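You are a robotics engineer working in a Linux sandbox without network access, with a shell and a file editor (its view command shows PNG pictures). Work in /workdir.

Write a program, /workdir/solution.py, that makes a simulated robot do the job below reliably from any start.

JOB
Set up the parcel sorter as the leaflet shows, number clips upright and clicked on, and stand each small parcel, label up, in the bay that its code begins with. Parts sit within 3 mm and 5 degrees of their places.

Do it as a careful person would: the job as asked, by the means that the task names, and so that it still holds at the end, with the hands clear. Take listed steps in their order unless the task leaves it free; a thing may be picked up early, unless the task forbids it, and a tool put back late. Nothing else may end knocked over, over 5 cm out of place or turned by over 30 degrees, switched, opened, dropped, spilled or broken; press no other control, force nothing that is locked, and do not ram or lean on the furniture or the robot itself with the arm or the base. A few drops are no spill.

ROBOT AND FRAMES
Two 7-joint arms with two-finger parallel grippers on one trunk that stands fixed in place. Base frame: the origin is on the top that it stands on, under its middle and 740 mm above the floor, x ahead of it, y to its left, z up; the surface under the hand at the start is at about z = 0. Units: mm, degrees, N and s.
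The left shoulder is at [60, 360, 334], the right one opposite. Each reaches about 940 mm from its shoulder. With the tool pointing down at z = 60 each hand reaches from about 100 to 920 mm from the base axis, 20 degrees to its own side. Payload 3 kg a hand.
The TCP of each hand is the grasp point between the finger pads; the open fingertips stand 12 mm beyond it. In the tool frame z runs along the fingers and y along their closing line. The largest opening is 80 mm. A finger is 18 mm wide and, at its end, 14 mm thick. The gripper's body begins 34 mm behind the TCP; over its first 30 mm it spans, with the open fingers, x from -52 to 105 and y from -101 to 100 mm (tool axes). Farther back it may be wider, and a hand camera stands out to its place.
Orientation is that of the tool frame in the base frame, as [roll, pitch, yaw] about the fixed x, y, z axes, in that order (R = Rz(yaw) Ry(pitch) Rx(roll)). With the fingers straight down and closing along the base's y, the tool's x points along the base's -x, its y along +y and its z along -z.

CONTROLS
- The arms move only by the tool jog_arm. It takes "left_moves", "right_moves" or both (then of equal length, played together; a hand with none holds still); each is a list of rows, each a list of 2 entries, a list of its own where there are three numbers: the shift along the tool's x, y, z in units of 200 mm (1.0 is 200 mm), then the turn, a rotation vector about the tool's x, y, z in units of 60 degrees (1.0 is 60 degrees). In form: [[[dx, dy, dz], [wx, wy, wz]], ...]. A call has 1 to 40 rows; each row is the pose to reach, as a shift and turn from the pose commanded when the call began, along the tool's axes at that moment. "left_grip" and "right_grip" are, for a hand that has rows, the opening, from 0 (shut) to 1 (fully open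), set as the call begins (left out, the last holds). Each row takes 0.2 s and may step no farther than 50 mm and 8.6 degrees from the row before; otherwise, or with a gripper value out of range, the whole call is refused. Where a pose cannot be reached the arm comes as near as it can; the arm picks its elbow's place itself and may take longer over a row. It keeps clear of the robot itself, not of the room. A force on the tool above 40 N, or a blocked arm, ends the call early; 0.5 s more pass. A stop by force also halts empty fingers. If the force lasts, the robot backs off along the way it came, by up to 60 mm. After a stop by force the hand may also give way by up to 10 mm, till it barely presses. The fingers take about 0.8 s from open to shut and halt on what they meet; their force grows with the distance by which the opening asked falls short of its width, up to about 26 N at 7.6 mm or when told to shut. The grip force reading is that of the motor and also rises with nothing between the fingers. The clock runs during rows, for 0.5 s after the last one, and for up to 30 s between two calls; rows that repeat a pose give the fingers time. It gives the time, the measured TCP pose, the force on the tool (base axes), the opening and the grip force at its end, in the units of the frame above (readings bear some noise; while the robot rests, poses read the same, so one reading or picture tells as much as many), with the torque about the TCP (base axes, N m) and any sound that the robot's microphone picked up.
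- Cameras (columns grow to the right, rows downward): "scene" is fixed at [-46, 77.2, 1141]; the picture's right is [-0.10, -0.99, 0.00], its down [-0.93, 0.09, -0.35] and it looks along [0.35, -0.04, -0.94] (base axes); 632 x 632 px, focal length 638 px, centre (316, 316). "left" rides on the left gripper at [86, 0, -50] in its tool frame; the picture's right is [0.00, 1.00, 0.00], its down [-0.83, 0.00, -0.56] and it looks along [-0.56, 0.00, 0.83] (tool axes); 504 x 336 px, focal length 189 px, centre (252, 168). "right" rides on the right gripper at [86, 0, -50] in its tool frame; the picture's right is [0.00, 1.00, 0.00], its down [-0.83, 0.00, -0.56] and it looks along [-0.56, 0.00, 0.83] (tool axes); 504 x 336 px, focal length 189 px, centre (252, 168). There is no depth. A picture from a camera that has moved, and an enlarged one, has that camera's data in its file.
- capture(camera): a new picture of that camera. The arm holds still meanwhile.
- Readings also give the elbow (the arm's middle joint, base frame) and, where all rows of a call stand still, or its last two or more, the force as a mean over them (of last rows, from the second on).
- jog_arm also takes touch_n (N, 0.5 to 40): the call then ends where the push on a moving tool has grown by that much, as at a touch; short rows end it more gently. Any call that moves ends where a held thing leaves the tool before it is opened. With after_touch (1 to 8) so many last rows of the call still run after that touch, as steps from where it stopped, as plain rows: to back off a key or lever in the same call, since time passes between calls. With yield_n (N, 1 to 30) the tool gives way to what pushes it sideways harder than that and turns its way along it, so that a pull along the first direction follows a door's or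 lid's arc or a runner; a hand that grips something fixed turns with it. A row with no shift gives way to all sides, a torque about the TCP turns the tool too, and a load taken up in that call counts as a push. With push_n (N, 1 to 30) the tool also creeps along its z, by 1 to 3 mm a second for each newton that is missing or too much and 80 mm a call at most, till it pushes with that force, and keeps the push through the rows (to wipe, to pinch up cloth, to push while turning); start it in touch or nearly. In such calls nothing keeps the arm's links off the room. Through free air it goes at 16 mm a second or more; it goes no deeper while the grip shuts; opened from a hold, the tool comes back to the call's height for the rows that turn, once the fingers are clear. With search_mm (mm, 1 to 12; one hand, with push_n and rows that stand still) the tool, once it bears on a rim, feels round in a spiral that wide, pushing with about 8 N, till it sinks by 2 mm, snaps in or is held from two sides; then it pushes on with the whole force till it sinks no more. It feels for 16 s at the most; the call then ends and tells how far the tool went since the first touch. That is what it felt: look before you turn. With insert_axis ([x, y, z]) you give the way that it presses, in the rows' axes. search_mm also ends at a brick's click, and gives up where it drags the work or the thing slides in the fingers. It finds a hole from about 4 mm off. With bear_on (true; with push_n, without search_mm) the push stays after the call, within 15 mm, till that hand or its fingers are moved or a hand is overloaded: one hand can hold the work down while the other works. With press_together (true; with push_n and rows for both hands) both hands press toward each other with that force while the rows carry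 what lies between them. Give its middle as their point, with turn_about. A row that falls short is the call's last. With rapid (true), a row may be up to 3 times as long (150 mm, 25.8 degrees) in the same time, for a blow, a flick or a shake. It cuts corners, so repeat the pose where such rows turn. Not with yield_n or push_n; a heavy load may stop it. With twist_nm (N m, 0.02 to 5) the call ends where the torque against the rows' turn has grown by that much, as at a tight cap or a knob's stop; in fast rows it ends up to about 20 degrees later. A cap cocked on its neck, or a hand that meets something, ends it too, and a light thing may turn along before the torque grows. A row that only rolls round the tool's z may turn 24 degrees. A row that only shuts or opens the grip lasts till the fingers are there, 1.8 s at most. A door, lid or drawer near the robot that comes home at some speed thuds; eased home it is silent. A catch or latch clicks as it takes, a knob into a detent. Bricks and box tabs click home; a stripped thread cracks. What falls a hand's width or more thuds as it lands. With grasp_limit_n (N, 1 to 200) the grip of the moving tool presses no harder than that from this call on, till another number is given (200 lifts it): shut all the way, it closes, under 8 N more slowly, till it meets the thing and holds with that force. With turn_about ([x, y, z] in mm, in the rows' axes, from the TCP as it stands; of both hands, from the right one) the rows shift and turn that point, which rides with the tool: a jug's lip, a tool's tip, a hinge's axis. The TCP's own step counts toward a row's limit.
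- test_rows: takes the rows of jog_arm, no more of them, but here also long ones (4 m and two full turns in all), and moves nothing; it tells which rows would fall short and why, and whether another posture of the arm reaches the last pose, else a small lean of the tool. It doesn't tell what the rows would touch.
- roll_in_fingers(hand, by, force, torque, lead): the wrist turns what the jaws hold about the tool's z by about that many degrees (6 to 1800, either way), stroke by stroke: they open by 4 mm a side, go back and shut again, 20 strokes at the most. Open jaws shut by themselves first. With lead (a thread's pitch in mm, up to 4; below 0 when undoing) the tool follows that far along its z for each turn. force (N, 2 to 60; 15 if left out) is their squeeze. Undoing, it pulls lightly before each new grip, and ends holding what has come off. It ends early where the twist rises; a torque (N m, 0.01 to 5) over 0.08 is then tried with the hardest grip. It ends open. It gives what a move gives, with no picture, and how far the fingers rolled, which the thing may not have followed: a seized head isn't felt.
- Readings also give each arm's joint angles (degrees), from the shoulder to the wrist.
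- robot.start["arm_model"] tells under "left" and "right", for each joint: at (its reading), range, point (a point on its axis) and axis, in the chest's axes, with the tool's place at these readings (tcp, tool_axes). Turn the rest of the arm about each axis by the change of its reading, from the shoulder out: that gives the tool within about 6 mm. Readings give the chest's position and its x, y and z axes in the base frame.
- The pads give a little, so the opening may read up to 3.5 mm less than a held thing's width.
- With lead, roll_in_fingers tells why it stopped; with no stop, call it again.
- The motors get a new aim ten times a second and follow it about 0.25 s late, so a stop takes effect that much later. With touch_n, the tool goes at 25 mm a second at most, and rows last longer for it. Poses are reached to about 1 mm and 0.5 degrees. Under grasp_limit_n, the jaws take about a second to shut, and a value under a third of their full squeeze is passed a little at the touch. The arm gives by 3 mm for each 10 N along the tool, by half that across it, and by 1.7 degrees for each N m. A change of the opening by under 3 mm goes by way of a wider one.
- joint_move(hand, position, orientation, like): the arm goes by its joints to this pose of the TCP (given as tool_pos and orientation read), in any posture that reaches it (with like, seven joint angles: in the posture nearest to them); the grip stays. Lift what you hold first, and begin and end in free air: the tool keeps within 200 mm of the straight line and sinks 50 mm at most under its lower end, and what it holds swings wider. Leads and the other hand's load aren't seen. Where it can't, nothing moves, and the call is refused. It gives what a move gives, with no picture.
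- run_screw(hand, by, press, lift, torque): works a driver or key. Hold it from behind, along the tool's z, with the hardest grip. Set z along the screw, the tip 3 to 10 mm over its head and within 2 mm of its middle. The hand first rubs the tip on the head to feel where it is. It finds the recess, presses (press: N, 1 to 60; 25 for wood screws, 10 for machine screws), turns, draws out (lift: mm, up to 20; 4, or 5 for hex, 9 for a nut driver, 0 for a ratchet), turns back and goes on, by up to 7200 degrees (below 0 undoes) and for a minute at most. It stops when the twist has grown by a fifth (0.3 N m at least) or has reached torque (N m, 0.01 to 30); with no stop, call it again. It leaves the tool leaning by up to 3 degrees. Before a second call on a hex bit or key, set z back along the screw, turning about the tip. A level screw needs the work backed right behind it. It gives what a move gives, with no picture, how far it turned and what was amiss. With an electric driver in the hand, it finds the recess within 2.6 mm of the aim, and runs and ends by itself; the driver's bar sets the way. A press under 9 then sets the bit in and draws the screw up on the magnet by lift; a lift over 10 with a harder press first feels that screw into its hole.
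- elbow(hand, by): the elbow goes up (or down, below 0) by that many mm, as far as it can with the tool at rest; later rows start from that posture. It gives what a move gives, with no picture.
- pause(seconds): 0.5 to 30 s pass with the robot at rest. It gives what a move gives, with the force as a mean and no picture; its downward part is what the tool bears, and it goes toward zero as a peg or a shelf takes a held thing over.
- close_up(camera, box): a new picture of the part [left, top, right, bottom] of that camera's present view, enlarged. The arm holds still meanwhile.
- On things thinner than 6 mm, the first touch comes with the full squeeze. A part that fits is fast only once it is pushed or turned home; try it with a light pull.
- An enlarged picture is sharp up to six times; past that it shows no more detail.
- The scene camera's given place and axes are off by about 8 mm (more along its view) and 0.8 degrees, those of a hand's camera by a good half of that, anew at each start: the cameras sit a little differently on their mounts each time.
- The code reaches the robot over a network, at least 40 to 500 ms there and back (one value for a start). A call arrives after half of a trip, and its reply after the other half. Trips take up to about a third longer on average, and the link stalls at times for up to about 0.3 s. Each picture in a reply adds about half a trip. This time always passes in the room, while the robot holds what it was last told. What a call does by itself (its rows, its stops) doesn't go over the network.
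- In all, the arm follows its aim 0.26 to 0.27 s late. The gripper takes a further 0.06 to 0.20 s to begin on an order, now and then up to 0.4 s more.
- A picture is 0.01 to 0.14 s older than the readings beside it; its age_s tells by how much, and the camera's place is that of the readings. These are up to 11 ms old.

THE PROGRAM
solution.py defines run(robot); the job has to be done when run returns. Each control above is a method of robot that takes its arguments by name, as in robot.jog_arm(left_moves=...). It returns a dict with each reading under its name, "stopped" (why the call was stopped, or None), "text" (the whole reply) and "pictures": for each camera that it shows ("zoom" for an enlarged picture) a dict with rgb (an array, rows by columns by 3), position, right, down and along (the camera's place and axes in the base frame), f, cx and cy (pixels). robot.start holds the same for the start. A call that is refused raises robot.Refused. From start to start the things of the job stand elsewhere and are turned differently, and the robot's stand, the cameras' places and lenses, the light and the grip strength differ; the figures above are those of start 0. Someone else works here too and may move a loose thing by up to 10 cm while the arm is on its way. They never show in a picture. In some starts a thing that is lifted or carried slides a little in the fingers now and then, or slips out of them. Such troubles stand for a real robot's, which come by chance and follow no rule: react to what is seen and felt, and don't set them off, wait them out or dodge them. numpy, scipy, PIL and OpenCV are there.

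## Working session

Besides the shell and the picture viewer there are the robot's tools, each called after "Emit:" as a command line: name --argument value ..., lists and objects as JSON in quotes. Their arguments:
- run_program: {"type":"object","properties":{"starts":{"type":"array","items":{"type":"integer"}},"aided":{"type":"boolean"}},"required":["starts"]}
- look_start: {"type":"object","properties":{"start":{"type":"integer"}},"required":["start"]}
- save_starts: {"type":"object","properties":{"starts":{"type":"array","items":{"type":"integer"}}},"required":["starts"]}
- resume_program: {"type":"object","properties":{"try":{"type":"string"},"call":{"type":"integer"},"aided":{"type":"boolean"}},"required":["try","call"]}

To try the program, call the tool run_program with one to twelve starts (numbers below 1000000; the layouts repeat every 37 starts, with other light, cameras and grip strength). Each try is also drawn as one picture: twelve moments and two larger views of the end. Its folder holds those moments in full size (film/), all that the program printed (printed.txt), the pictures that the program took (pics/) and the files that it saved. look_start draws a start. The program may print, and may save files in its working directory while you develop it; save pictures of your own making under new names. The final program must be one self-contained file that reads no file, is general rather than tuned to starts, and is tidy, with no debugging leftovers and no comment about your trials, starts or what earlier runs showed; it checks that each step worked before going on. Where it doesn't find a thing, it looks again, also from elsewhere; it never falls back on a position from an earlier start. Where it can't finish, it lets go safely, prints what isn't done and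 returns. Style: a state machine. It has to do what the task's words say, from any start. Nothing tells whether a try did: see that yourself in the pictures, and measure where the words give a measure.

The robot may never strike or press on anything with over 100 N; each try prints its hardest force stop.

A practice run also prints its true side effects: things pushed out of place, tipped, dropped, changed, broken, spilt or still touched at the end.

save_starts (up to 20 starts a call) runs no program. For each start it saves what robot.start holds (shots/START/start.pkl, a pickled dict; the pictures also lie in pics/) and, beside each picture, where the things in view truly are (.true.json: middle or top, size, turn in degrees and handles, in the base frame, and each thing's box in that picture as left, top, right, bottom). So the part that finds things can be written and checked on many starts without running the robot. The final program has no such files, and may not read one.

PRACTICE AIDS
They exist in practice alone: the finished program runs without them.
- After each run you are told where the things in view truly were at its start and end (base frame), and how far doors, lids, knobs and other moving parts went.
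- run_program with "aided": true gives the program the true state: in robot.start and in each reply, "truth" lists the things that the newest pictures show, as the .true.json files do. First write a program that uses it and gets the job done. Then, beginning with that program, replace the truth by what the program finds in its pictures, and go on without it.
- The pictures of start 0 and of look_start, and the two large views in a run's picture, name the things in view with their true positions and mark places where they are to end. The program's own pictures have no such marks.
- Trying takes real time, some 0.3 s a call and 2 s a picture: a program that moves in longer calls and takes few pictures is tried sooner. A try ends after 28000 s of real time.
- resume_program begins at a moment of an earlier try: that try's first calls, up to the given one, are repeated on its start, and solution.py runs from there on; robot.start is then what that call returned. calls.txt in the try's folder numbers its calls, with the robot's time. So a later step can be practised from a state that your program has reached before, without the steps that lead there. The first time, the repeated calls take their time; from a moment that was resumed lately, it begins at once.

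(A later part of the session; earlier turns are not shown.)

```bash
cd /workdir && cat src/j_skills.py
```

```text
# ---------------------------------------------------------------------------- handling parts

IN_GRIP = np.array([1, 0, 1, 0, 1, 0])  # the shifts and turns of a part that shut fingers leave free
# Sideways trials in the tool's frame when a part meets a rim on its way in.
FEELERS = ((0, 0), (1.5, 0), (-1.5, 0), (0, 1.2), (0, -1.2), (3, 0), (-3, 0))
SPRING = 16.0  # the fingers open by this much for a moment whenever they let go
SLOT_DEPTH, PEG_HEIGHT = WALL_TOP - FLOOR, PEG_TOP - WALL_TOP


class Skills:
    """Takes, pushes and fits parts, checking each step."""

    def __init__(self, eyes):
        self.eyes, self.mover, self.world = eyes, eyes.mover, eyes.world
        self.first_sight = None  # how the camera showed the held part before any slide

    def reach(self, transfer):
        """Checks that the part is still there and brings the fingers down to it."""
        part, stance, hand = transfer.part, transfer.pick, transfer.pick.hand
        hand.open()
        self.mover.go(stance)
        expected = part.pose
        if not self.eyes.confirm(hand, part) or max(difference(part.pose, expected)) > 5:
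            raise Setback(f"{part} is not where it was")
        tool = part.pose @ inverse(expected) @ stance.tool
        hand.jog(shifted(tool, stance.up * stance.lift), hold=3, opening=stance.opening)
        nudges = 3 if transfer.give else 0  # the leaflet slides back in jerks
        for height in (3, 0):
            while hand.jog(shifted(tool, stance.up * height), step=5, touch_n=12 if transfer.give else 5)["stopped"]:
                nudges -= 1
                if nudges < 0 or norm(hand.force) > 6:
                    raise Setback(f"the hand met something on its way to {part}")
        if not hand.arrived(tool):
            raise Setback(f"the {hand.name} arm does not reach {part}")
        return tool

    def push(self, transfer):
        stance, hand = transfer.pick, transfer.pick.hand
        way = transfer.put.tool[:3, 3] - stance.tool[:3, 3]
        hand.jog(shifted(self.reach(transfer), way), step=5, touch_n=8)
        hand.jog(shifted(hand.aim, -4 * way / norm(way)))
        hand.jog(raised(hand.aim, stance.lift), step=12)
        transfer.part.pose = transfer.goal

    def take(self, transfer):
        part, grasp, hand = transfer.part, transfer.grasp, transfer.pick.hand
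        tool = self.reach(transfer)
        hand.grip(0)
        if abs(hand.width + 1 - grasp.width) > (3 if grasp.exact else 12):
            raise Setback(f"the fingers did not shut on {part}")
        miss = untwist(inverse(hand.tool) @ tool)
        hand.part, hand.held, hand.held_width = part, twist(miss * IN_GRIP) @ inverse(grasp.tool), hand.width
        self.first_sight = self.eyes.held_pose(hand, hand.held)
        if difference(self.first_sight, hand.held)[0] > 3:
            hand.held = self.first_sight
        hand.jog(shifted(hand.aim, transfer.pick.up * transfer.pick.lift), step=12)

    def follow_slide(self, hand):
        """Looks whether the part has slid in the fingers, and allows for it."""
        sight = self.eyes.held_pose(hand, self.first_sight)
        slide = untwist(sight @ inverse(self.first_sight)) * IN_GRIP
        if np.abs(slide).max() > 2 and self.eyes.print_moved(hand, self.first_sight, sight):
            hand.held, self.first_sight = twist(slide) @ hand.held, sight

    def put(self, stance, goal, final):
        """Carries the held part to the goal and leaves it there."""
        hand, part = stance.hand, stance.hand.part
        self.mover.go(stance)
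        fit = self.stand if not final or part.kind == "parcel" else self.slot_in if part.is_divider else self.click_on
        feeler = 0
        for _ in range(len(FEELERS) + 2 if final else 3):
            self.follow_slide(hand)
            tool = goal @ inverse(hand.held) @ pose((*FEELERS[feeler % len(FEELERS)], 0))
            berth = self.berth(hand, tool) if final and part.kind == "parcel" else np.zeros(3)
            if berth.any():
                self.approach(hand, tool, 5)
            if fit(hand, shifted(tool, berth)) or (feeler and not final and self.bears(hand, tool)):
                self.let_go(hand, 0 if berth.any() else stance.opening, stance.lift, -berth)
                part.pose = goal if final or goal is part.pose else laid_flat(part, goal)
                if hand.pops and final and part.kind == "clip":
                    self.press_home(hand, part)
                return
            feeler += not self.feel_end(hand)
            hand.jog(raised(hand.aim, 10))
        raise Setback(f"{part} does not go into its place")

    @staticmethod
    def bears(hand, tool):
        """Whether a part that came down too early has only slid in the fingers, so that it can be left there."""
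        return not hand.part.is_divider and hand.tool[Z, 3] - tool[Z, 3] < max(hand.part.size) / 2

    def berth(self, hand, tool):
        """The shift towards the tray's wall at which a parcel can be let go without a finger pushing its neighbour."""
        tray, part = self.world.tray, hand.part
        gap = self.world.obstacles([part]).clearance(apply(tool, finger_points(hand.width + SPRING)))
        x = (inverse(tray) @ tool @ hand.held)[X, 3]
        return tray[:3, X] * np.sign(x) * np.clip(-gap, 0, max(0, WALL_FACE - abs(x) - part.size[Y] / 2 - 1))

    def approach(self, hand, tool, height):
        """Brings the held part to a height over its place, unless it touches something first."""
        level = max(hand.aim[Z, 3] - tool[Z, 3], height)
        hand.jog(raised(tool, level))
        if level > height + 1:
            hand.jog(raised(tool, height), step=5, touch_n=3)

    def sink(self, hand, bottom, push, tilt=np.inf):
        """Goes down in short steps, giving way sideways. Tells whether the part bore on something on the way."""
        while hand.aim[Z, 3] > bottom:
            sideways = hand.force * (1, 1, 0)
            if hand.jog(shifted(hand.aim, 0.15 * sideways * (norm(sideways) > 2.5) - (0, 0, 2.5)), hold=2)["stopped"]:
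                raise Setback(f"the {hand.name} arm does not move smoothly here")
            if hand.force[Z] > push or abs(hand.moment @ hand.tool[:3, Y]) > tilt:
                return True
        return False

    def stand(self, hand, tool):
        """Stands the held part on the table or the tray's floor, afresh if it comes down off its mark."""
        loose = hand.part.is_divider  # it has to be pressed level, and may have slid in the fingers unseen
        self.approach(hand, tool, 14 if loose else 5)
        for again in range(4):
            if again:
                hand.jog(raised(tool, 2))
            self.sink(hand, tool[Z, 3] - 12, 7 if loose else 2.5)
            miss = hand.tool[:3, 3] - tool[:3, 3]
            if miss[Z] > 3 or norm(miss[:2]) < 0.8 or loose:
                break
        return miss[Z] < (8.5 if loose else 3)

    def slot_in(self, hand, tool):
        """Lowers a divider into its slots, with a light touch where its ends enter them."""
        self.approach(hand, tool, SLOT_DEPTH + 6)
        if not self.sink(hand, tool[Z, 3] + SLOT_DEPTH - 7, 4, tilt=160):
            self.sink(hand, tool[Z, 3] - 12, 8)
        return hand.tool[Z, 3] < tool[Z, 3] + 9

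    def feel_end(self, hand):
        """If one end of a short divider bears on a wall, that end is farther out than was thought."""
        force = hand.force
        bearing = hand.tool[:3, 3] + np.cross(force, hand.moment) / max(force @ force, 1)
        along = apply(inverse(hand.tool @ hand.held), bearing)[X]
        caught = hand.part.kind == "short divider" and abs(along) > 30
        if caught:
            hand.held = hand.held @ pose((1.6 * np.sign(along), 0, 0))
        return caught

    def click_on(self, hand, tool):
        """Presses a clip on its peg, and tells whether it was heard to snap home."""
        self.approach(hand, tool, PEG_HEIGHT + 5)
        if self.sink(hand, tool[Z, 3] + PEG_HEIGHT - 2, 9) and hand.tool[Z, 3] > tool[Z, 3] + PEG_HEIGHT - 1.5:
            return False
        hand.pops.clear()
        heard, seat = "", raised(hand.aim, tool[Z, 3] - hand.aim[Z, 3])
        for height in (4.5, 1.5, -2.5):
            reply = hand.jog(raised(seat, height), step=1.5, touch_n=20)
            heard += str(reply.get("heard"))
            if reply["stopped"]:
                break
        return "snap" in heard

    def press_home(self, hand, clip):
        """Presses with the shut fingertips on a clip that came loose as it was let go."""
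        hover, tips = hand.aim, finger_points(0) @ hand.aim[:3, :3].T
        tips = tips[tips[:, Z] < tips[:, Z].min() + 1.5].mean(0)
        touch = pose(apply(clip.pose, (0, 0, clip.size[Z] / 2)) - tips, hover[:3, :3])
        hand.grip(0)
        hand.jog(raised(touch, max(8, hover[Z, 3] - touch[Z, 3])))
        hand.jog(raised(touch, 8), step=12)
        if "snap" in str(hand.jog(raised(touch, -6), step=1.5, touch_n=15).get("heard")):
            hand.pops.clear()
        hand.jog(raised(touch, 8), step=5)
        hand.jog(hover)

    def let_go(self, hand, opening, lift, slide=np.zeros(3)):
        """Opens the fingers, slides the part with one of them if need be, and draws the hand up."""
        kept = 8 * (hand.part.kind == "clip")  # a clip stays pressed down, or the fingers might lift it again
        hand.jog(raised(hand.aim, np.clip(hand.force[Z] - kept, 0, 15) * 0.25))
        hand.grip(max(opening, hand.width + 4), hold=2)
        hand.part = None
        if slide.any():
            play = slide / norm(slide) * (hand.width - hand.held_width) / 2
            hand.jog(shifted(hand.aim, slide + play), step=2)
            hand.jog(shifted(hand.aim, -play))
        hand.jog(raised(hand.aim, 4))
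        hand.jog(raised(hand.aim, lift - 4), step=12)
        hand.open()

    def set_down(self, hand):
        """Leaves the held part on whatever lies below it."""
        part = hand.part
        hand.jog(raised(hand.aim, 14 - hand.aim[Z, 3]), step=12, touch_n=4)
        part.forget(hand.tool)
        self.let_go(hand, hand.width + 10, 80)
```

```bash
cd /workdir && cat src/k_job.py
```

```text
# ---------------------------------------------------------------------------- the job

PATIENCE = 8  # setbacks with one part before it is given up


class Job:
    """The state machine. Each state is a method that returns the next state."""

    def __init__(self, robot):
        readings = dict(robot.start)
        self.hands = [Hand(robot, name, readings) for name in ("left", "right")]
        self.world = World()
        navigator = Navigator(self.world, self.hands)
        self.planner, self.mover = Planner(navigator), Mover(navigator)
        self.eyes = Eyes(self.mover)
        self.skills = Skills(self.eyes)
        self.part, self.transfer = None, None
        self.false_starts, self.inspections = 0, 0

    def run(self):
        state = self.raise_hands
        while state:
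            try:
                state = state()
            except Setback as setback:
                print(f"Setback: {setback}.")
                state = self.after_slip if isinstance(setback, Slip) else self.after_setback(state)
        for part in self.world.parts:
            if not part.done:
                print(f"Not done: {part}.")

    def after_setback(self, state):
        if state == self.finish:
            return None
        if self.part is None:
            self.false_starts += 1
            return self.raise_hands if self.false_starts < 3 else self.finish
        self.part.setbacks += 1
        if state in (self.take, self.push, self.put):
            stance = self.transfer.put if state == self.put else self.transfer.pick
            self.transfer.part.failures.append((stance.hand, stance.tool))
            return self.recover
        return {self.recover: self.give_way, self.give_way: self.look_again}.get(state, self.choose)

    def raise_hands(self):
        for hand in self.hands:
            hand.jog(raised(hand.aim, max(1, 380 - hand.aim[Z, 3])), step=45)
        return self.find_tray

    def find_tray(self):
        self.eyes.find_tray()
        return self.calibrate

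    def calibrate(self):
        for hand in sorted(self.hands, key=lambda hand: hand.parked is not None):
            self.eyes.photograph_tray(hand)
        self.eyes.calibrate()
        return self.survey

    def survey(self):
        self.eyes.find_leaflet()
        self.eyes.survey()
        self.world.surveyed = True
        return self.choose

    def choose(self):
        """Picks the next part of the leaflet's first unfinished step."""
        self.heed_pops()
        to_do = [part for part in self.world.parts if not part.done and part.setbacks < PATIENCE]
        if not to_do:
            return self.inspect
        self.part = next((part for part in to_do if part.pose is None), None)
        if self.part:
            return self.find_part
        step = sorted((part for part in to_do if part.step == to_do[0].step), key=lambda part: part.setbacks // 3)
        self.part = next((part for part in step if not self.planner.shut_in(part, step)), step[0])
        return self.plan

    def heed_pops(self):
        """A clip that was heard to come loose has to be put on again."""
        for hand, clip in itertools.product(self.hands, self.world.parts):
            if clip.kind == "clip" and clip.done and any(difference(clip.pose, at)[0] < 90 for at in hand.pops):
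                print(f"Setback: {clip} may have come loose.")
                clip.done = False
        for hand in self.hands:
            hand.pops.clear()

    def find_part(self):
        self.eyes.find_again(self.part)
        if self.part.pose is None:
            self.part.setbacks += 3
            raise Setback(f"{self.part} is not to be seen")
        return self.choose

    def plan(self):
        shut_in = self.planner.shut_in(self.part, [part for part in self.world.parts if not part.done])
        self.transfer = (shut_in and self.planner.clear_away(shut_in[0])) or self.planner.plan(self.part)
        self.part.transfers += 1
        if self.transfer is None or self.part.transfers > 3 * PATIENCE:
            self.part.setbacks += 2
            raise Setback(f"there is no way to move {self.part}")
        return self.take if self.transfer.grasp else self.push

    def push(self):
        self.skills.push(self.transfer)
        return self.check

    def take(self):
        self.skills.take(self.transfer)
        return self.put

    def put(self):
        self.skills.put(self.transfer.put, self.transfer.goal, self.transfer.final)
        return self.check

    def check(self):
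        """Looks at the part that was just left, and at the leaflet if that was eased back."""
        transfer, part, hand = self.transfer, self.transfer.part, self.transfer.pick.hand
        hand.open()
        if not self.eyes.confirm(hand, part):
            self.eyes.measure([part])
        part.done = transfer.final and part.fits(self.world.tray)
        if transfer.give:
            self.eyes.find_leaflet()
        if transfer.final and not part.done:
            raise Setback(f"{part} does not sit as it should")
        return self.choose

    def recover(self):
        """Takes a part that is still held back to where it came from, or draws the empty hand up."""
        transfer, part, hand = self.transfer, self.transfer.part, self.transfer.pick.hand
        if hand.part:
            self.skills.put(transfer.pick, part.pose, final=False)
            if part.is_divider:
                part.forget(part.pose)
        else:
            hand.grip(max(hand.width, transfer.pick.opening), hold=2)
            hand.jog(raised(hand.aim, max(1, transfer.pick.hover[Z, 3] - hand.aim[Z, 3])), step=12)
        return self.look_again

    def after_slip(self):
        hand = self.transfer.pick.hand
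        hand.jog(raised(hand.aim, max(1, 130 - hand.aim[Z, 3])), step=12)
        return self.look_again

    def give_way(self):
        hand = self.transfer.pick.hand
        if hand.part:
            self.skills.set_down(hand)
        return self.look_again

    def look_again(self):
        self.transfer.pick.hand.open()
        part = self.transfer.part
        self.eyes.recheck(part.last_place if part.pose is None else part.pose[:3, 3])
        return self.choose

    def inspect(self):
        """Measures all clips and parcels in the tray once more; any that is amiss is done again."""
        self.inspections += 1
        fitted = [part for part in self.world.parts if part.done and not part.is_divider]
        if self.inspections > 3:
            return self.finish
        self.eyes.measure(fitted)
        for part in fitted:
            part.done = part.fits(self.world.tray)
        return self.finish if all(part.done for part in fitted) else self.choose

    def finish(self):
        for hand in self.hands:
            self.mover.park(hand, PARKS[0])
        return None


def run(robot):
    Job(robot).run()
```

```bash
cd /workdir && cat src/a_geometry.py src/b_kit.py
```

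```text
"""Sets up the parcel sorter: dividers, number clips and parcels, in the leaflet's order.

Lengths are in mm and angles in degrees. A pose is a 4 x 4 matrix, in the base frame unless
its name says otherwise. The state machine is the class Job at the end of the file.
"""
import itertools
from dataclasses import dataclass, field, replace
from functools import lru_cache

import cv2
import numpy as np
from scipy import ndimage, optimize
from scipy.spatial.transform import Rotation

# ---------------------------------------------------------------------------- geometry

X, Y, Z = range(3)
inverse = np.linalg.inv
norm = np.linalg.norm


def turn(axis, degrees):
    """Rotation matrices about a coordinate axis."""
    angle = np.radians(np.asarray(degrees, float))
    i, j = (axis + 1) % 3, (axis + 2) % 3
    matrix = np.zeros(angle.shape + (3, 3))
    matrix[..., axis, axis] = 1
    matrix[..., i, i] = matrix[..., j, j] = np.cos(angle)
    matrix[..., j, i], matrix[..., i, j] = np.sin(angle), -np.sin(angle)
    return matrix


def pose(position=(0, 0, 0), rotation=np.eye(3)):
    matrix = np.zeros(np.shape(rotation)[:-2] + (4, 4))
    matrix[..., :3, :3], matrix[..., :3, 3], matrix[..., 3, 3] = rotation, position, 1
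    return matrix


def flat(x, y, z, yaw=0.0):
    return pose((x, y, z), turn(Z, yaw))


def twist(six):
    """The pose of a shift followed by a rotation vector."""
    return pose(six[:3], Rotation.from_rotvec(six[3:], degrees=True).as_matrix())


def untwist(matrix):
    return np.r_[matrix[:3, 3], Rotation.from_matrix(matrix[:3, :3]).as_rotvec(degrees=True)]


def shifted(matrix, shift):
    return pose(shift) @ matrix


def raised(matrix, by):
    return shifted(matrix, (0, 0, by))


def apply(matrix, points):
    points = np.asarray(points, float)
    moved = np.atleast_2d(points) @ np.swapaxes(matrix[..., :3, :3], -1, -2) + matrix[..., None, :3, 3]
    return moved if points.ndim > 1 else moved[..., 0, :]


def yaw_of(matrix):
    return np.degrees(np.arctan2(matrix[1, 0], matrix[0, 0]))


def angle_between(a, b):
    return abs((a - b + 180) % 360 - 180)


def difference(a, b):
    """Distance and angle between two poses."""
    six = untwist(inverse(a) @ b)
    return norm(six[:3]), norm(six[3:])


def corners(size):
    return np.array(list(itertools.product((-0.5, 0.5), repeat=3))) * size


def box_surface(low, high, step):
    lines = [np.linspace(a, b, int(np.ceil((b - a) / step)) + 1) for a, b in zip(low, high)]
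    points = np.stack(np.meshgrid(*lines), -1).reshape(-1, 3)
    return points[(np.isclose(points, low) | np.isclose(points, high)).any(1)]


def lattice(x, y, step):
    """Level shifts of up to x and y either way."""
    lines = (np.arange(-(half // step), half // step + 1) * step for half in (x, y))
    return np.stack(np.meshgrid(*lines, [0]), -1).reshape(-1, 3)


class Setback(Exception):
    """A step did not work; the state machine looks again and tries anew."""


class Slip(Setback):
    """A part has fallen out of the fingers."""


# ---------------------------------------------------------------------------- the kit

# The tray's frame lies on the table under its middle, x towards the far wall and y to the left.
FLOOR, WALL_TOP, PEG_TOP, WALL_FACE = 5.8, 42.0, 52.0, 68.6
BAYS = {n: np.array([35.5 if n < 4 else -35.5, 105.0 * (1 - (n - 1) % 3)]) for n in range(1, 7)}
PEGS = {n: np.array([77.2 * np.sign(x), y + 28]) for n, (x, y) in BAYS.items()}
SLOTS = (157.5, 52.5, -52.5, -157.5)
PARCEL_SIZES = {1: (89, 53, 62), 2: (83, 49, 72), 3: (91, 48, 55),
                4: (85, 54, 68), 5: (81, 51, 58), 6: (88, 50, 76)}
PARCEL_SPACING = {2: 1.0, 5: -1.0}  # these stand a little outwards, to leave room for a finger between them
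CLIP_BERTH = 2.5  # extra room round a fitted clip, which a brushing finger would pull off
LEAFLET_SIZE, LEAFLET_LEAN = (193, 420, 265), 63.0

# Fixed things, in the tray's frame: x from, x to, y from, y to, height.
TRAY_BLOCKS = [(-84, 84, -196, 196, FLOOR), (WALL_FACE, 84, -172, 172, WALL_TOP), (-84, -WALL_FACE, -172, 172, WALL_TOP)]
TRAY_BLOCKS += [(x - 3, x + 3, y - 6, y + 6, PEG_TOP) for x, y in PEGS.values()]
HOLDER_BLOCKS = [(-66, 37, 208, 372, 14), (141, 170, -42, 42, 14)]
OTHER_KIT_BLOCKS = [(-92, 70, 412, 560, 37), (-80, 255, 572, 680, 30), (-110, 440, 680, 1400, 90),
                    (190, 440, 730, 1400, 280)]
WALL_BLOCKS = [(435, 900, -1500, 2000, 2000), (-900, 900, -1500, -985, 2000)]
# The camera mast, in the base frame.
MAST_BLOCKS = [(-120, 76, -26, 26, 113), (-38, 38, -38, 38, 113), (-50, 50, -32, 32, 50), (-32, 32, -50, 50, 50),
               (-130, 24, -18, 18, 2000)]


@dataclass(eq=False)
class Part:
    """A loose part. Its frame is at its middle, x along its length and z through its top."""
    kind: str
    number: int
    step: int  # of the leaflet
    size: np.ndarray
    place: np.ndarray  # where it belongs, in the tray's frame
    stored: np.ndarray = None  # where its holder is, in the tray's frame
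    pose: np.ndarray = None  # where it was last seen or put
    last_place: np.ndarray = None  # where to look first when its pose is not known
    done: bool = False
    setbacks: int = 0
    transfers: int = 0
    failures: list = field(default_factory=list)  # the hands and tool poses that did not work

    def __str__(self):
        return f"{self.kind} {self.number}" if self.number else self.kind

    @property
    def is_divider(self):
        return self.kind.endswith("divider")

    @property
    def upright(self):
        return self.pose[Z, Z] > 0.9

    def forget(self, near):
        self.pose, self.last_place = None, near[:3, 3] * (1, 1, 0)

    def fits(self, tray):
        """Whether it is in its place, with some tolerance left over for the error of measuring."""
        misses = [difference(self.pose, place) for place in self.places(tray, 0)] if self.pose is not None else []
        return any(distance < 2.4 and angle < 4 for distance, angle in misses)

    def misgivings(self, hand, tool):
        """A cost for trying again what did not work before."""
        return 4.0 * sum(hand is failed and max(difference(tool, at)) < 22 for failed, at in self.failures)

    def places(self, tray, spacing=1):
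        """The poses in which it is to be fitted; a divider may go in either way round."""
        outwards = spacing * PARCEL_SPACING.get(self.number, 0) * (self.kind == "parcel")
        return [tray @ flat(outwards, 0, 0) @ self.place @ flat(0, 0, 0, yaw) for yaw in (0, 180)[:1 + self.is_divider]]


def kit_parts():
    """All parts, in the order of the leaflet."""
    def part(kind, number, step, size, xy, foot, yaw, stored=None):
        return Part(kind, number, step, np.array(size, float), flat(*xy, foot + size[Z] / 2, yaw), stored)

    parts = [part("short divider", k + 1, 2, (148, 5, 36), (0, y), FLOOR, 0, flat(-15, 233 + 38 * k, 22))
             for k, y in enumerate(SLOTS)]
    parts.append(part("long divider", 0, 3, (344, 5, 36), (0, 0), FLOOR, 90, flat(155, 0, 22, 90)))
    parts += [part("clip", n, 4, (28, 17, 20), xy, WALL_TOP, -90) for n, xy in PEGS.items()]
    parts += [part("parcel", n, 5 + (n > 3), PARCEL_SIZES[n], xy, FLOOR, -90) for n, xy in BAYS.items()]
    return parts


class Obstacles:
    """Upright blocks standing on the table. A block's front may lean back."""

    def __init__(self):
        self.blocks = np.zeros((0, 9))

    def add(self, frame, x0, x1, y0, y1, top, lean=90):
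        middle = apply(frame, ((x0 + x1) / 2, (y0 + y1) / 2, 0))[:2]
        directions = [function(np.radians(angle)) for angle in (yaw_of(frame), lean) for function in (np.cos, np.sin)]
        self.blocks = np.vstack([self.blocks, (*middle, (x1 - x0) / 2, (y1 - y0) / 2, top, *directions)])
        return self

    def add_box(self, frame, size):
        level = frame[:3, np.argmin(np.abs(frame[Z, :3]))]
        upright = flat(0, 0, 0, np.degrees(np.arctan2(level[Y], level[X])))
        points = apply(inverse(upright) @ frame, corners(size))
        low, high = points.min(0), points.max(0)
        return self.add(upright, low[X], high[X], low[Y], high[Y], high[Z])

    def add_columns(self, hands):
        """The arms' own bases, which a carried part must pass."""
        for hand, yaw in itertools.product(hands, (0, 45)):
            self.add(flat(*hand.arm.shoulder[:2], 0, yaw), -62, 62, -62, 62, 400)
            self.add(flat(*hand.arm.shoulder[:2], 0), -155, 75, -95, 95, 20)
        return self

    def clearance(self, points, radii=0.0, enough=30.0):
        """The least gap between the blocks and each set of spheres, counted up to enough."""
        def gaps(at, blocks):
            middle_x, middle_y, half_x, half_y, top, cos, sin, cos_lean, sin_lean = blocks.T
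            dx, dy, z = at[..., X, None] - middle_x, at[..., Y, None] - middle_y, at[..., Z, None]
            x, y = dx * cos + dy * sin, dy * cos - dx * sin
            sides = np.maximum(np.maximum(x - half_x, z * cos_lean - (x + half_x) * sin_lean), np.abs(y) - half_y)
            return np.maximum(sides, z - top)

        low, high = points.reshape(-1, 3).min(0), points.reshape(-1, 3).max(0)
        reach = np.max(radii) + enough
        near = gaps(np.r_[(low + high)[:2] / 2, low[Z]], self.blocks) < norm((high - low)[:2]) / 2 + reach
        blocks = self.blocks[near & (self.blocks[:, 4] > low[Z] - reach)]
        return np.minimum((gaps(points, blocks).min(-1, initial=reach) - radii).min(-1), enough)


class World:
    """What is known about the bench."""

    def __init__(self):
        self.tray = None
        self.leaflet = None  # its frame is on the table at the middle of its front edge, x backwards
        self.parts = kit_parts()
        self.surveyed = False

    def obstacles(self, without=(), give=0):
        """All that is in a hand's way, with the leaflet pushed back by give."""
        found = Obstacles()
        for block in MAST_BLOCKS:
            found.add(pose(), *block)
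        if self.tray is None:
            return found.add(pose(), -200, 2000, -2000, 2000, 100).add(pose(), 440, 2000, -2000, 2000, 290)
        for block in TRAY_BLOCKS + HOLDER_BLOCKS + OTHER_KIT_BLOCKS + WALL_BLOCKS:
            found.add(self.tray, *block)
        depth, width, height = LEAFLET_SIZE
        if self.leaflet is None:
            found.add(self.tray, 165, 440, -330, 330, height + 10, LEAFLET_LEAN)
        else:
            found.add(self.leaflet, give, depth + give, -width / 2, width / 2, height, LEAFLET_LEAN)
        if not self.surveyed:
            found.add(self.tray, -500, 440, -1000, 700, 85)
        for part in self.parts:
            if part.pose is not None and part not in without:
                found.add_box(part.pose, part.size + 2 * CLIP_BERTH * (part.kind == "clip" and part.done))
        return found
```

```bash
cd /workdir && cat src/e_transfer.py
```

```text
# ---------------------------------------------------------------------------- planning the transfers

CARRY_HEIGHT = {"short divider": 78, "long divider": 78, "clip": 84, "parcel": 98}  # of a part's foot
DIVIDER_LEAN = 7.0  # how far the long divider can lean in its holder
CLIP_LEANS = {X: 30, Y: 40}  # a clip that is let go at such a lean about an axis settles on its foot
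LEAFLET_GIVES = (0, 12, 26)  # how far the hand may ease the leaflet back to make room
PITCHES = {0: 0, 15: 1, -15: 1.2, 25: 2, -25: 2.4, 35: 3, -35: 4, 45: 4.5, -45: 5, 55: 6}  # of the tool, with their costs
PUSHER = 5.0  # the opening with which a part is pushed
FINGERTIP_SWEEP = np.array([(x, y, 12) for x in (-9, 0, 9) for y in np.linspace(-0.5, 0.5, 25)])  # y in openings
DEAR = 11.0  # a transfer that costs more is only made if nothing better is found
AWKWARD = 10.0  # for a pick that costs more, it may be better to make room or to push the part first
HOPELESS = 20.0  # the cost that stands for no way at all
NEAR = 220.0  # parts that are closer together can be in the way of taking each other

# The turns that lay a box on each of its faces, upright first.
RESTS = [np.eye(3), turn(X, 90), turn(X, -90), turn(Y, 90), turn(Y, -90), turn(X, 180)]


@dataclass(eq=False)
class Grasp:
    tool: np.ndarray  # in the part's frame
    width: float
    cost: float
    tip: np.ndarray = field(default_factory=pose)  # how the part moves as the fingers shut, in its frame
    exact: bool = True


@dataclass(eq=False)
class Stance:
    """How an arm stands to take or leave a part: it comes straight down from hover to tool."""
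    hand: object
    tool: np.ndarray
    up: np.ndarray  # aslant, for a part that leans
    lift: float
    joints: np.ndarray
    park: tuple  # where the other arm waits
    opening: float
    cost: float

    @property
    def hover(self):
        return shifted(self.tool, self.up * self.lift)


@dataclass(eq=False)
class Transfer:
    part: Part
    grasp: Grasp
    pick: Stance
    goal: np.ndarray
    put: Stance
    cost: float
    final: bool = False
    give: float = 0


def resting(part, rotation, x, y, level=0.0):
    return pose((x, y, level + np.abs(rotation[Z]) @ part.size / 2), rotation)


def upwards(at):
    """The direction of that axis of a pose which is nearest to the vertical, scaled to rise by 1."""
    axis = at[:3, np.argmax(np.abs(at[Z, :3]))]
    return axis / axis[Z]


def laid_flat(part, at, level=0.0):
    """The pose of a leaning part once it has dropped on its face."""
    righting = Rotation.align_vectors([(0, 0, 1)], [upwards(at)])[0].as_matrix()
    return resting(part, righting @ at[:3, :3], *at[:2, 3], level)


def turns_needed(part, rotation):
    """How many transfers it takes to stand a part upright; each turns it about the line between the fingers."""
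    if rotation[Z, Z] > 0.7:
        return 0
    return 1 if abs(rotation[Z, X]) > 0.7 or (part.kind == "clip" and rotation[Z, Z] > -0.7) else 2


def next_rests(part, at, turning):
    """The rotations in which a part can be left after a transfer that turns it nearer to upright, or does not."""
    left = turns_needed(part, at) - turning
    rests = [rest for rest in RESTS if turns_needed(part, rest) == left]
    if turning and part.kind == "clip":  # the hand cannot lean far enough so low down
        return [rest @ turn(axis, side * lean) for rest in rests for axis, lean in CLIP_LEANS.items() for side in (1, -1)
                if abs(rest[Z, axis]) < 0.5 and (axis == X or not left)]
    return rests


def grasps(part, at, few=False):
    """Ways to hold a part that rests at this pose, the most natural first; few leaves out the in-between ones."""
    up_axis = np.argmax(np.abs(at[Z, :3]))
    up, height = np.eye(3)[up_axis] * np.sign(at[Z, up_axis]), part.size[up_axis]
    if part.is_divider:
        depths = {6: 0, 0: 0.5, -3: 1} if height > 10 else {-8.5: 0}
        offsets = {0: 0, 25: 1, 50: 2.5} if part.kind == "short divider" else {0: 0, 30: 1, 60: 3}
    elif part.kind == "clip":
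        depths, offsets = {4: 0, 1.5: 0.3, -2: 1}, {0: 0, 5: 1}
    else:
        depths, offsets = {10: 0, 4: 0.3, 0: 0.6, -2.5: 1.2}, {0: 0, 6: 0.2, 18: 1.5, 30: 3}
    if few:
        depths, offsets = ({key: costs[key] for key in (min(costs), max(costs))} for costs in (depths, offsets))
    found = []
    for axis, side in itertools.product(range(3), (1, -1)):
        if axis == up_axis or part.size[axis] > FULLY_OPEN - 3:
            continue
        across = np.eye(3)[axis] * side
        level = np.column_stack([np.cross(up, across), across, -up])
        for depth, offset, pitch in itertools.product(depths, {*offsets, *(-o for o in offsets)}, PITCHES):
            if abs(offset) + 8 <= np.abs(level[:, X]) @ part.size / 2:
                tool = pose(up * (height / 2 - depth) + level[:, X] * offset, level @ turn(Y, pitch))
                found.append(Grasp(tool, part.size[axis], depths[depth] + offsets[abs(offset)] + PITCHES[pitch]))
    if part.kind == "long divider" and up_axis == Z:
        foot = pose(-up * height / 2)
        found += [Grasp(g.tool, g.width, g.cost + 0.5, foot @ pose(rotation=turn(X, lean)) @ inverse(foot))
                  for g in found for lean in (DIVIDER_LEAN, -DIVIDER_LEAN)]
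    return sorted(found, key=lambda grasp: grasp.cost)


def rough_grasps(part, at, step=15):
    """Grasps of a clip askew or off its middle, which do to get it out of a tight place."""
    found, top = [], at[Z, 3] + np.abs(at[Z, :3]) @ part.size / 2
    pitches = [pitch for pitch in PITCHES if abs(pitch) < 40 and part.kind == "clip"]
    for yaw, depth, pitch in itertools.product(range(0, 360, step), (4, -2), pitches):
        tool = inverse(at) @ flat(*at[:2, 3], top - depth, yaw) @ pose(rotation=DOWN @ turn(Y, pitch))
        found += [Grasp(tool, 24, 3 + abs(shift) / 15 + (depth < 0) + PITCHES[pitch], pose(tool[:3, Y] * shift), exact=False)
                  for shift in (0, 20, -20)]
    return sorted(found, key=lambda grasp: grasp.cost)


def pushers(part, at, way):
    """Tool poses behind a part from which the fingers can push it this way, with their costs, cheapest first."""
    top = at[Z, 3] + np.abs(at[Z, :3]) @ part.size / 2
    behind = at[:3, 3] * (1, 1, 0) - way * (np.abs(way @ at[:3, :3]) @ part.size / 2 + 5)
    path, found = flat(*behind, np.degrees(np.arctan2(way[Y], way[X]))), []
    for tilt, towards, spin in itertools.product((0, 15, 30, 45, 60), range(0, 360, 30), range(0, 360, 30)):
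        rotation = turn(Z, towards) @ turn(Y, tilt) @ turn(Z, spin - towards) @ DOWN
        fingers = finger_points(PUSHER) @ rotation.T
        height = max(max(top - 16, 2) - fingers[:, Z].min(), 5.5 - (PALM @ rotation[Z]).min())
        if (tilt or not towards) and height + fingers[:, Z].min() < top - 7:
            fingers = fingers[height + fingers[:, Z] < top + 2]
            ahead = fingers[:, X].max()
            front = fingers[fingers[:, X] > ahead - 2.5, Y]
            tool = path @ pose((-ahead, -(front.min() + front.max()) / 2, height), rotation)
            found.append((tool, tilt / 12 + 2 * max(0, 1 - np.ptp(front) / 24)))
    return sorted(found, key=lambda pusher: pusher[1])


class Planner:
    """Decides which part is moved next, with which grasp and to where."""

    def __init__(self, navigator):
        self.navigator, self.world, self.hands = navigator, navigator.world, navigator.hands

    def room(self, part, at, tool, obstacles, plays=(9, 6, 4, 2.5, 1.5), least_gap=0.3, width=None):
        """The opening and a cost for tightness, or None where the gripper does not fit."""
        palm = apply(tool, PALM)
        if palm[:, Z].min() < 5 or apply(tool, finger_points(20))[:, Z].min() < 1.4:
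            return None
        palm_gap = obstacles.clearance(palm, enough=14)
        if palm_gap < 2.5 or (np.abs(apply(inverse(at), palm)) < part.size / 2 + 3).all(1).any():
            return None
        if width is None:
            width = 2 * np.abs(apply(inverse(tool) @ at, corners(part.size))[:, Y]).max()
        options = []
        for play in plays:
            opening = round(min(width + 2 * play, FULLY_OPEN), 1)
            gap = obstacles.clearance(apply(tool, finger_points(opening)), enough=6)
            if gap > least_gap:
                tightness = (6 - gap) * 0.5 + max(0, min(6, plays[0]) - play) * 0.4
                options.append((tightness + 3 * max(0, least_gap + 1.2 - min(gap, play)), opening))
            if gap == 6:
                break
        if not options:
            return None
        cost, opening = min(options)
        return opening, cost + (14 - palm_gap) * 0.25

    @staticmethod
    def straddles(part, at, tool, opening, obstacles):
        """Whether the fingers would shut on something else together with the part."""
        swept = apply(tool, FINGERTIP_SWEEP * (1, opening, 1))
        beside = (np.abs(apply(inverse(at), swept)) > part.size / 2 + 1).any(1)
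        return beside.any() and obstacles.clearance(swept[beside], enough=1) < -0.5

    def stance(self, hand, part, at, tool, room, obstacles, limit, then=()):
        """How an arm can stand for a tool pose at a cost under the limit, or None."""
        opening, cost = room[0], room[1] + part.misgivings(hand, tool)
        up = upwards(at) if at is part.pose else np.eye(3)[Z]
        usual = max(45, CARRY_HEIGHT[part.kind] - apply(at, corners(part.size))[:, Z].min())
        for lift, extra in ((usual, 0), (48, 1.5))[:1 + (usual > 55)]:
            tools = [shifted(tool, up * lift), shifted(tool, up * lift / 2), *then, tool]
            found = cost + extra < limit and self.navigator.posture(hand, tools, obstacles, limit - cost - extra)
            if found:
                joints, park, strain = found
                return Stance(hand, tool, up, lift, joints, park, opening, cost + extra + strain)
        return None

    def picks(self, part, at, grasp, obstacles, limit):
        """The stances, of either hand and under the limit, for taking a part with a grasp."""
        tool = at @ grasp.tip @ grasp.tool
        able = [hand for hand in self.hands if hand.within_reach(tool)]
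        room = able and self.room(part, at, tool, obstacles)
        for hand in able if room and not self.straddles(part, at, tool, room[0], obstacles) else ():
            cost = room[1] + grasp.cost + 0.4 * (hand.parked is not None)
            stance = self.stance(hand, part, at, tool, (room[0], cost), obstacles, limit)
            if stance:
                yield stance

    def easiest(self, part, at, candidates, obstacles, limit):
        """The cheapest grasp and stance under the limit, or None."""
        best = None
        for grasp in candidates:
            for stance in self.picks(part, at, grasp, obstacles, limit) if grasp.cost + 1 < limit else ():
                if stance.cost < limit:
                    best, limit = (grasp, stance), stance.cost
        return best

    def hardness(self, part, at, obstacles, limit=HOPELESS):
        """About the cost of the easiest pick, up to the limit."""
        pick = self.easiest(part, at, grasps(part, at, few=True) + rough_grasps(part, at, 30), obstacles, limit)
        return pick[1].cost if pick else limit

    def tightness(self, part, obstacles):
        """The cost of the easiest way to fit the part in its place."""
        place, least = part.places(self.world.tray)[0], HOPELESS
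        for grasp, hand in itertools.product(grasps(part, place, few=True), self.hands):
            stance = grasp.cost + 0.5 < least and self.put(hand, part, place, grasp, obstacles, least - grasp.cost)
            if stance:
                least = min(least, grasp.cost + stance.cost)
        return least

    def crowding(self, at):
        """A cost for lying near the arms' bases, the mast or the bench's front edge."""
        room = [norm(at[:2, 3] - hand.arm.shoulder[:2]) - 300 for hand in self.hands]
        return -np.minimum(0, room + [norm(at[:2, 3]) - 180, at[X, 3] - 130]).sum() / 20

    def put(self, hand, part, goal, grasp, obstacles, limit):
        tool = goal @ grasp.tool
        room = tool[Z, Z] < -0.5 and hand.within_reach(tool) and self.room(part, goal, tool, obstacles, (4, 2.5, 1.5), -1.5)
        return self.stance(hand, part, goal, tool, room, obstacles, limit) if room else None

    def cheapest(self, part, picks, goals, obstacles, limit):
        """The best transfer under the limit from one of the picks to one of the goals, or None."""
        best = None
        for (grasp, pick), goal in itertools.product(picks, goals):
            put = pick.cost < limit and self.put(pick.hand, part, goal, grasp, obstacles, limit - pick.cost)
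            cost = pick.cost + put.cost + norm(put.joints - pick.joints) / 200 if put else np.inf
            if cost < limit:
                best, limit = Transfer(part, grasp, pick, goal, put, cost), cost
        return best

    def direct(self, part, at, obstacles, limit=HOPELESS):
        """The best way to fit an upright part with a single grasp, or None."""
        best, places = None, part.places(self.world.tray)
        for grasp in grasps(part, at):
            if grasp.cost + 2.5 > limit:
                break
            picks = [(grasp, stance) for stance in self.picks(part, at, grasp, obstacles, limit)]
            transfer = self.cheapest(part, picks, places, obstacles, limit)
            if transfer:
                best, limit = replace(transfer, final=True), transfer.cost
        return best

    def free_spots(self, part):
        """Places on the table with room round them, the handiest first; a part that is to be turned needs more."""
        spots = lattice(260, 900, 20) + (420, 0, 0)
        gaps = self.world.obstacles([part]).add_columns(self.hands).clearance(spots[:, None], enough=200)
        gaps -= max(part.size) / 2
        reach = np.array([np.abs(norm(spots - hand.arm.shoulder * (1, 1, 0), axis=1) - 460) for hand in self.hands])
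        scores = reach.min(0) / 150 + np.maximum(0, reach.max(0) - 200) / 150
        scores -= np.minimum(gaps, 85) / 25 if part.upright else np.minimum(gaps, 130) / 12
        scores += (norm(spots - part.pose[:3, 3], axis=1) + norm(spots - self.world.tray[:3, 3], axis=1)) / 600
        chosen = []
        for index in np.argsort(scores):
            if gaps[index] > 25 and len(chosen) < 6 and all(norm(spots[index] - spot) > 110 for spot in chosen):
                chosen.append(spots[index])
        return chosen

    def suited(self, part, candidates, rests):
        """The grasps with which a part can be laid on the bare table in one of the rotations."""
        ends = [resting(part, rest, 0, 0) for rest in rests]
        return [grasp for grasp in candidates if grasp.cost < 8 and any(
            (end @ grasp.tool)[Z, Z] < -0.5 and self.room(part, end, end @ grasp.tool, Obstacles()) for end in ends)]

    def good_picks(self, part, rests, obstacles):
        """The best pick of each sort from which the part can be laid in one of the rotations, the cheapest first."""
        sorts, at = {}, part.pose
        picks = [(grasp, stance) for grasp in self.suited(part, grasps(part, at), rests)
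                 for stance in self.picks(part, at, grasp, obstacles, HOPELESS)]
        rough = self.easiest(part, at, self.suited(part, rough_grasps(part, at), rests), obstacles,
                             min([HOPELESS] + [stance.cost for _, stance in picks]))
        for grasp, stance in sorted(picks + [rough] * bool(rough), key=lambda pick: pick[1].cost):
            sort = (stance.hand, *np.round(grasp.tool[:3, Y]), *np.round(grasp.tool[:3, Z] * 3))
            sorts.setdefault(sort, (grasp, stance))
        return list(sorts.values())

    def onward_cost(self, part, at, obstacles, limit):
        """The cost of fitting a part from a pose, or of taking it there to turn it; infinite over the limit."""
        if turns_needed(part, at):
            candidates = self.suited(part, grasps(part, at), next_rests(part, at, True))
            found = self.easiest(part, at, candidates, obstacles, limit)
            return found[1].cost if found else np.inf
        found = self.direct(part, at, obstacles, limit)
        return found.cost if found else np.inf

    def aside(self, part, obstacles, onwards=True):
        """A transfer to a free spot; onwards, to one from which the part can be fitted or is nearer to upright."""
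        rests = next_rests(part, part.pose, onwards and turns_needed(part, part.pose) > 0)
        picks, best, least = self.good_picks(part, rests, obstacles), None, 40
        for count, spot in enumerate(self.free_spots(part) if picks else ()):
            goals = [resting(part, turn(Z, yaw) @ rest, *spot[:2]) for yaw in range(0, 360, 45) for rest in rests]
            options = filter(None, (self.cheapest(part, picks, [goal], obstacles, least) for goal in goals))
            for transfer in sorted(options, key=lambda transfer: transfer.cost)[:4]:
                onward = self.onward_cost(part, laid_flat(part, transfer.goal), obstacles, least - transfer.cost)
                cost = transfer.cost + (onward if onwards and part.upright else min(onward, 15))
                if cost < least:
                    best, least = transfer, cost
            if best and (least < picks[0][1].cost + (7 if count < 2 else 15)):
                break
        return best and replace(best, cost=least + 2)

    def pusher(self, part, way, distance, obstacles, limit):
        """The stance for a push, if there is one that costs less than the limit."""
        at, best = part.pose, None
        shifts = way * np.array([[0], [0.5], [1]]) * (distance + 5)
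        for tool, cost in pushers(part, at, way):
            if cost + 1 > limit:
                break
            rooms = (self.room(part, shifted(at, s), shifted(tool, s), obstacles, (PUSHER / 2,), width=0) for s in shifts)
            rooms, end = list(itertools.takewhile(bool, rooms)), shifted(tool, shifts[-1])
            for hand in self.hands if len(rooms) == len(shifts) else ():
                stance = hand.within_reach(end) and self.stance(hand, part, at, tool, (PUSHER, max(rooms)[1] + cost),
                                                                obstacles, limit, [raised(end, 40), end])
                if stance:
                    best, limit = stance, stance.cost
        return best

    def shove(self, part, obstacles, limit=np.inf):
        """A push along the table after which the part is easier to take; its cost includes that of taking it."""
        at, ends = part.pose, []
        fixed = self.world.obstacles([part]).add_columns(self.hands)
        skin = apply(at, box_surface(-part.size / 2, part.size / 2, 10))
        least_gap = min(4, fixed.clearance(skin) - 0.5)
        face = at[:3, np.argmin(np.abs(at[Z, :3]))] * (1, 1, 0)
        for angle in range(0, 360, 30):
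            way, askew = turn(Z, angle) @ face / norm(face), angle % 90 > 0
            for distance in (35, 70, 110)[:3 - askew]:
                goal = shifted(at, way * distance)
                if fixed.clearance(skin + way * distance) < least_gap or goal[X, 3] < min(at[X, 3] - 10, 90):
                    break
                cost = self.hardness(part, goal, obstacles) + self.crowding(goal) - self.crowding(at) + 2 * askew
                ends.append((cost + distance / 100, way, distance, goal))
        best = None
        for cost, way, distance, goal in sorted(ends, key=lambda end: end[0]):
            stance = self.pusher(part, way, distance, obstacles, min(2 * (limit - cost), HOPELESS))
            if stance:
                limit = cost + stance.cost / 2
                best = Transfer(part, None, stance, goal, replace(stance, tool=shifted(stance.tool, way * (distance + 5))), limit)
        return best

    def carry(self, part):
        """The best transfer that takes a part to its place, or to a spot from which it can get there."""
        world, found = self.world, []
        by_leaflet = norm(apply(inverse(world.leaflet), part.pose[:3, 3]) / (110, 330, np.inf), np.inf) < 1
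        for give, straight in itertools.product(LEAFLET_GIVES[:1 + 2 * by_leaflet], (True, False)):
            obstacles = world.obstacles([part], give)
            if straight:
                transfer = part.upright and self.direct(part, part.pose, obstacles)
            else:
                transfer = not part.is_divider and self.aside(part, obstacles)
            if transfer:
                found.append(replace(transfer, give=give, cost=transfer.cost + give / 8))
                if found[-1].cost < DEAR:
                    break
        return min(found, key=lambda transfer: transfer.cost, default=None)

    def clear_away(self, part):
        obstacles = self.world.obstacles([part])
        return self.aside(part, obstacles, onwards=False) or self.shove(part, obstacles)

    def make_room(self, part, site, measure, needed):
        """A transfer of a part that is in the way at a site, if that is worth it; if needed, even of a fitted parcel."""
        now = measure(self.world.obstacles([part]))
        needed = needed or now >= HOPELESS
        movable = [other for other in self.world.parts if not (other is part or other.is_divider or other.pose is None)
                   and (not other.done or (needed and other.kind == "parcel"))]
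        near = sorted((other for other in movable if difference(other.pose, site)[0] < NEAR),
                      key=lambda other: (other.done, difference(other.pose, site)[0]))
        for group in [[other] for other in near] + [near[:count] for count in range(2, len(near) + 1)]:
            gain = now - measure(self.world.obstacles([part, *group]))
            transfer = gain > 3 and self.clear_away(group[-1])
            if transfer and (needed or transfer.pick.cost / 2 + 2 < gain):
                return transfer
        return None

    def plan(self, part):
        """The next transfer on behalf of a part, or None."""
        place = part.places(self.world.tray)[0]
        helper = self.make_room(part, place, lambda obstacles: self.tightness(part, obstacles), False)
        transfer = helper or self.carry(part)
        if not part.upright and not part.is_divider:
            transfer = transfer or self.aside(part, self.world.obstacles([part]), onwards=False)
        if helper or (transfer and (transfer.pick.cost < AWKWARD or not part.upright)):
            return transfer
        helper = self.make_room(part, part.pose, lambda obstacles: self.hardness(part, part.pose, obstacles), not transfer)
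        if not helper and not part.is_divider:
            helper = self.shove(part, self.world.obstacles([part]), transfer.pick.cost - 6 if transfer else np.inf)
        return helper or transfer

    def shut_in(self, part, others):
        """The other parts that are much harder to take once this one is in its place."""
        place, found = part.places(self.world.tray)[0], []
        for other in others if not part.is_divider else ():
            if other is not part and other.pose is not None and difference(other.pose, place)[0] < NEAR:
                obstacles = self.world.obstacles([part, other])
                before = self.hardness(other, other.pose, obstacles)
                if self.hardness(other, other.pose, obstacles.add_box(place, part.size)) > max(before + 2, 6):
                    found.append(other)
        return found
```

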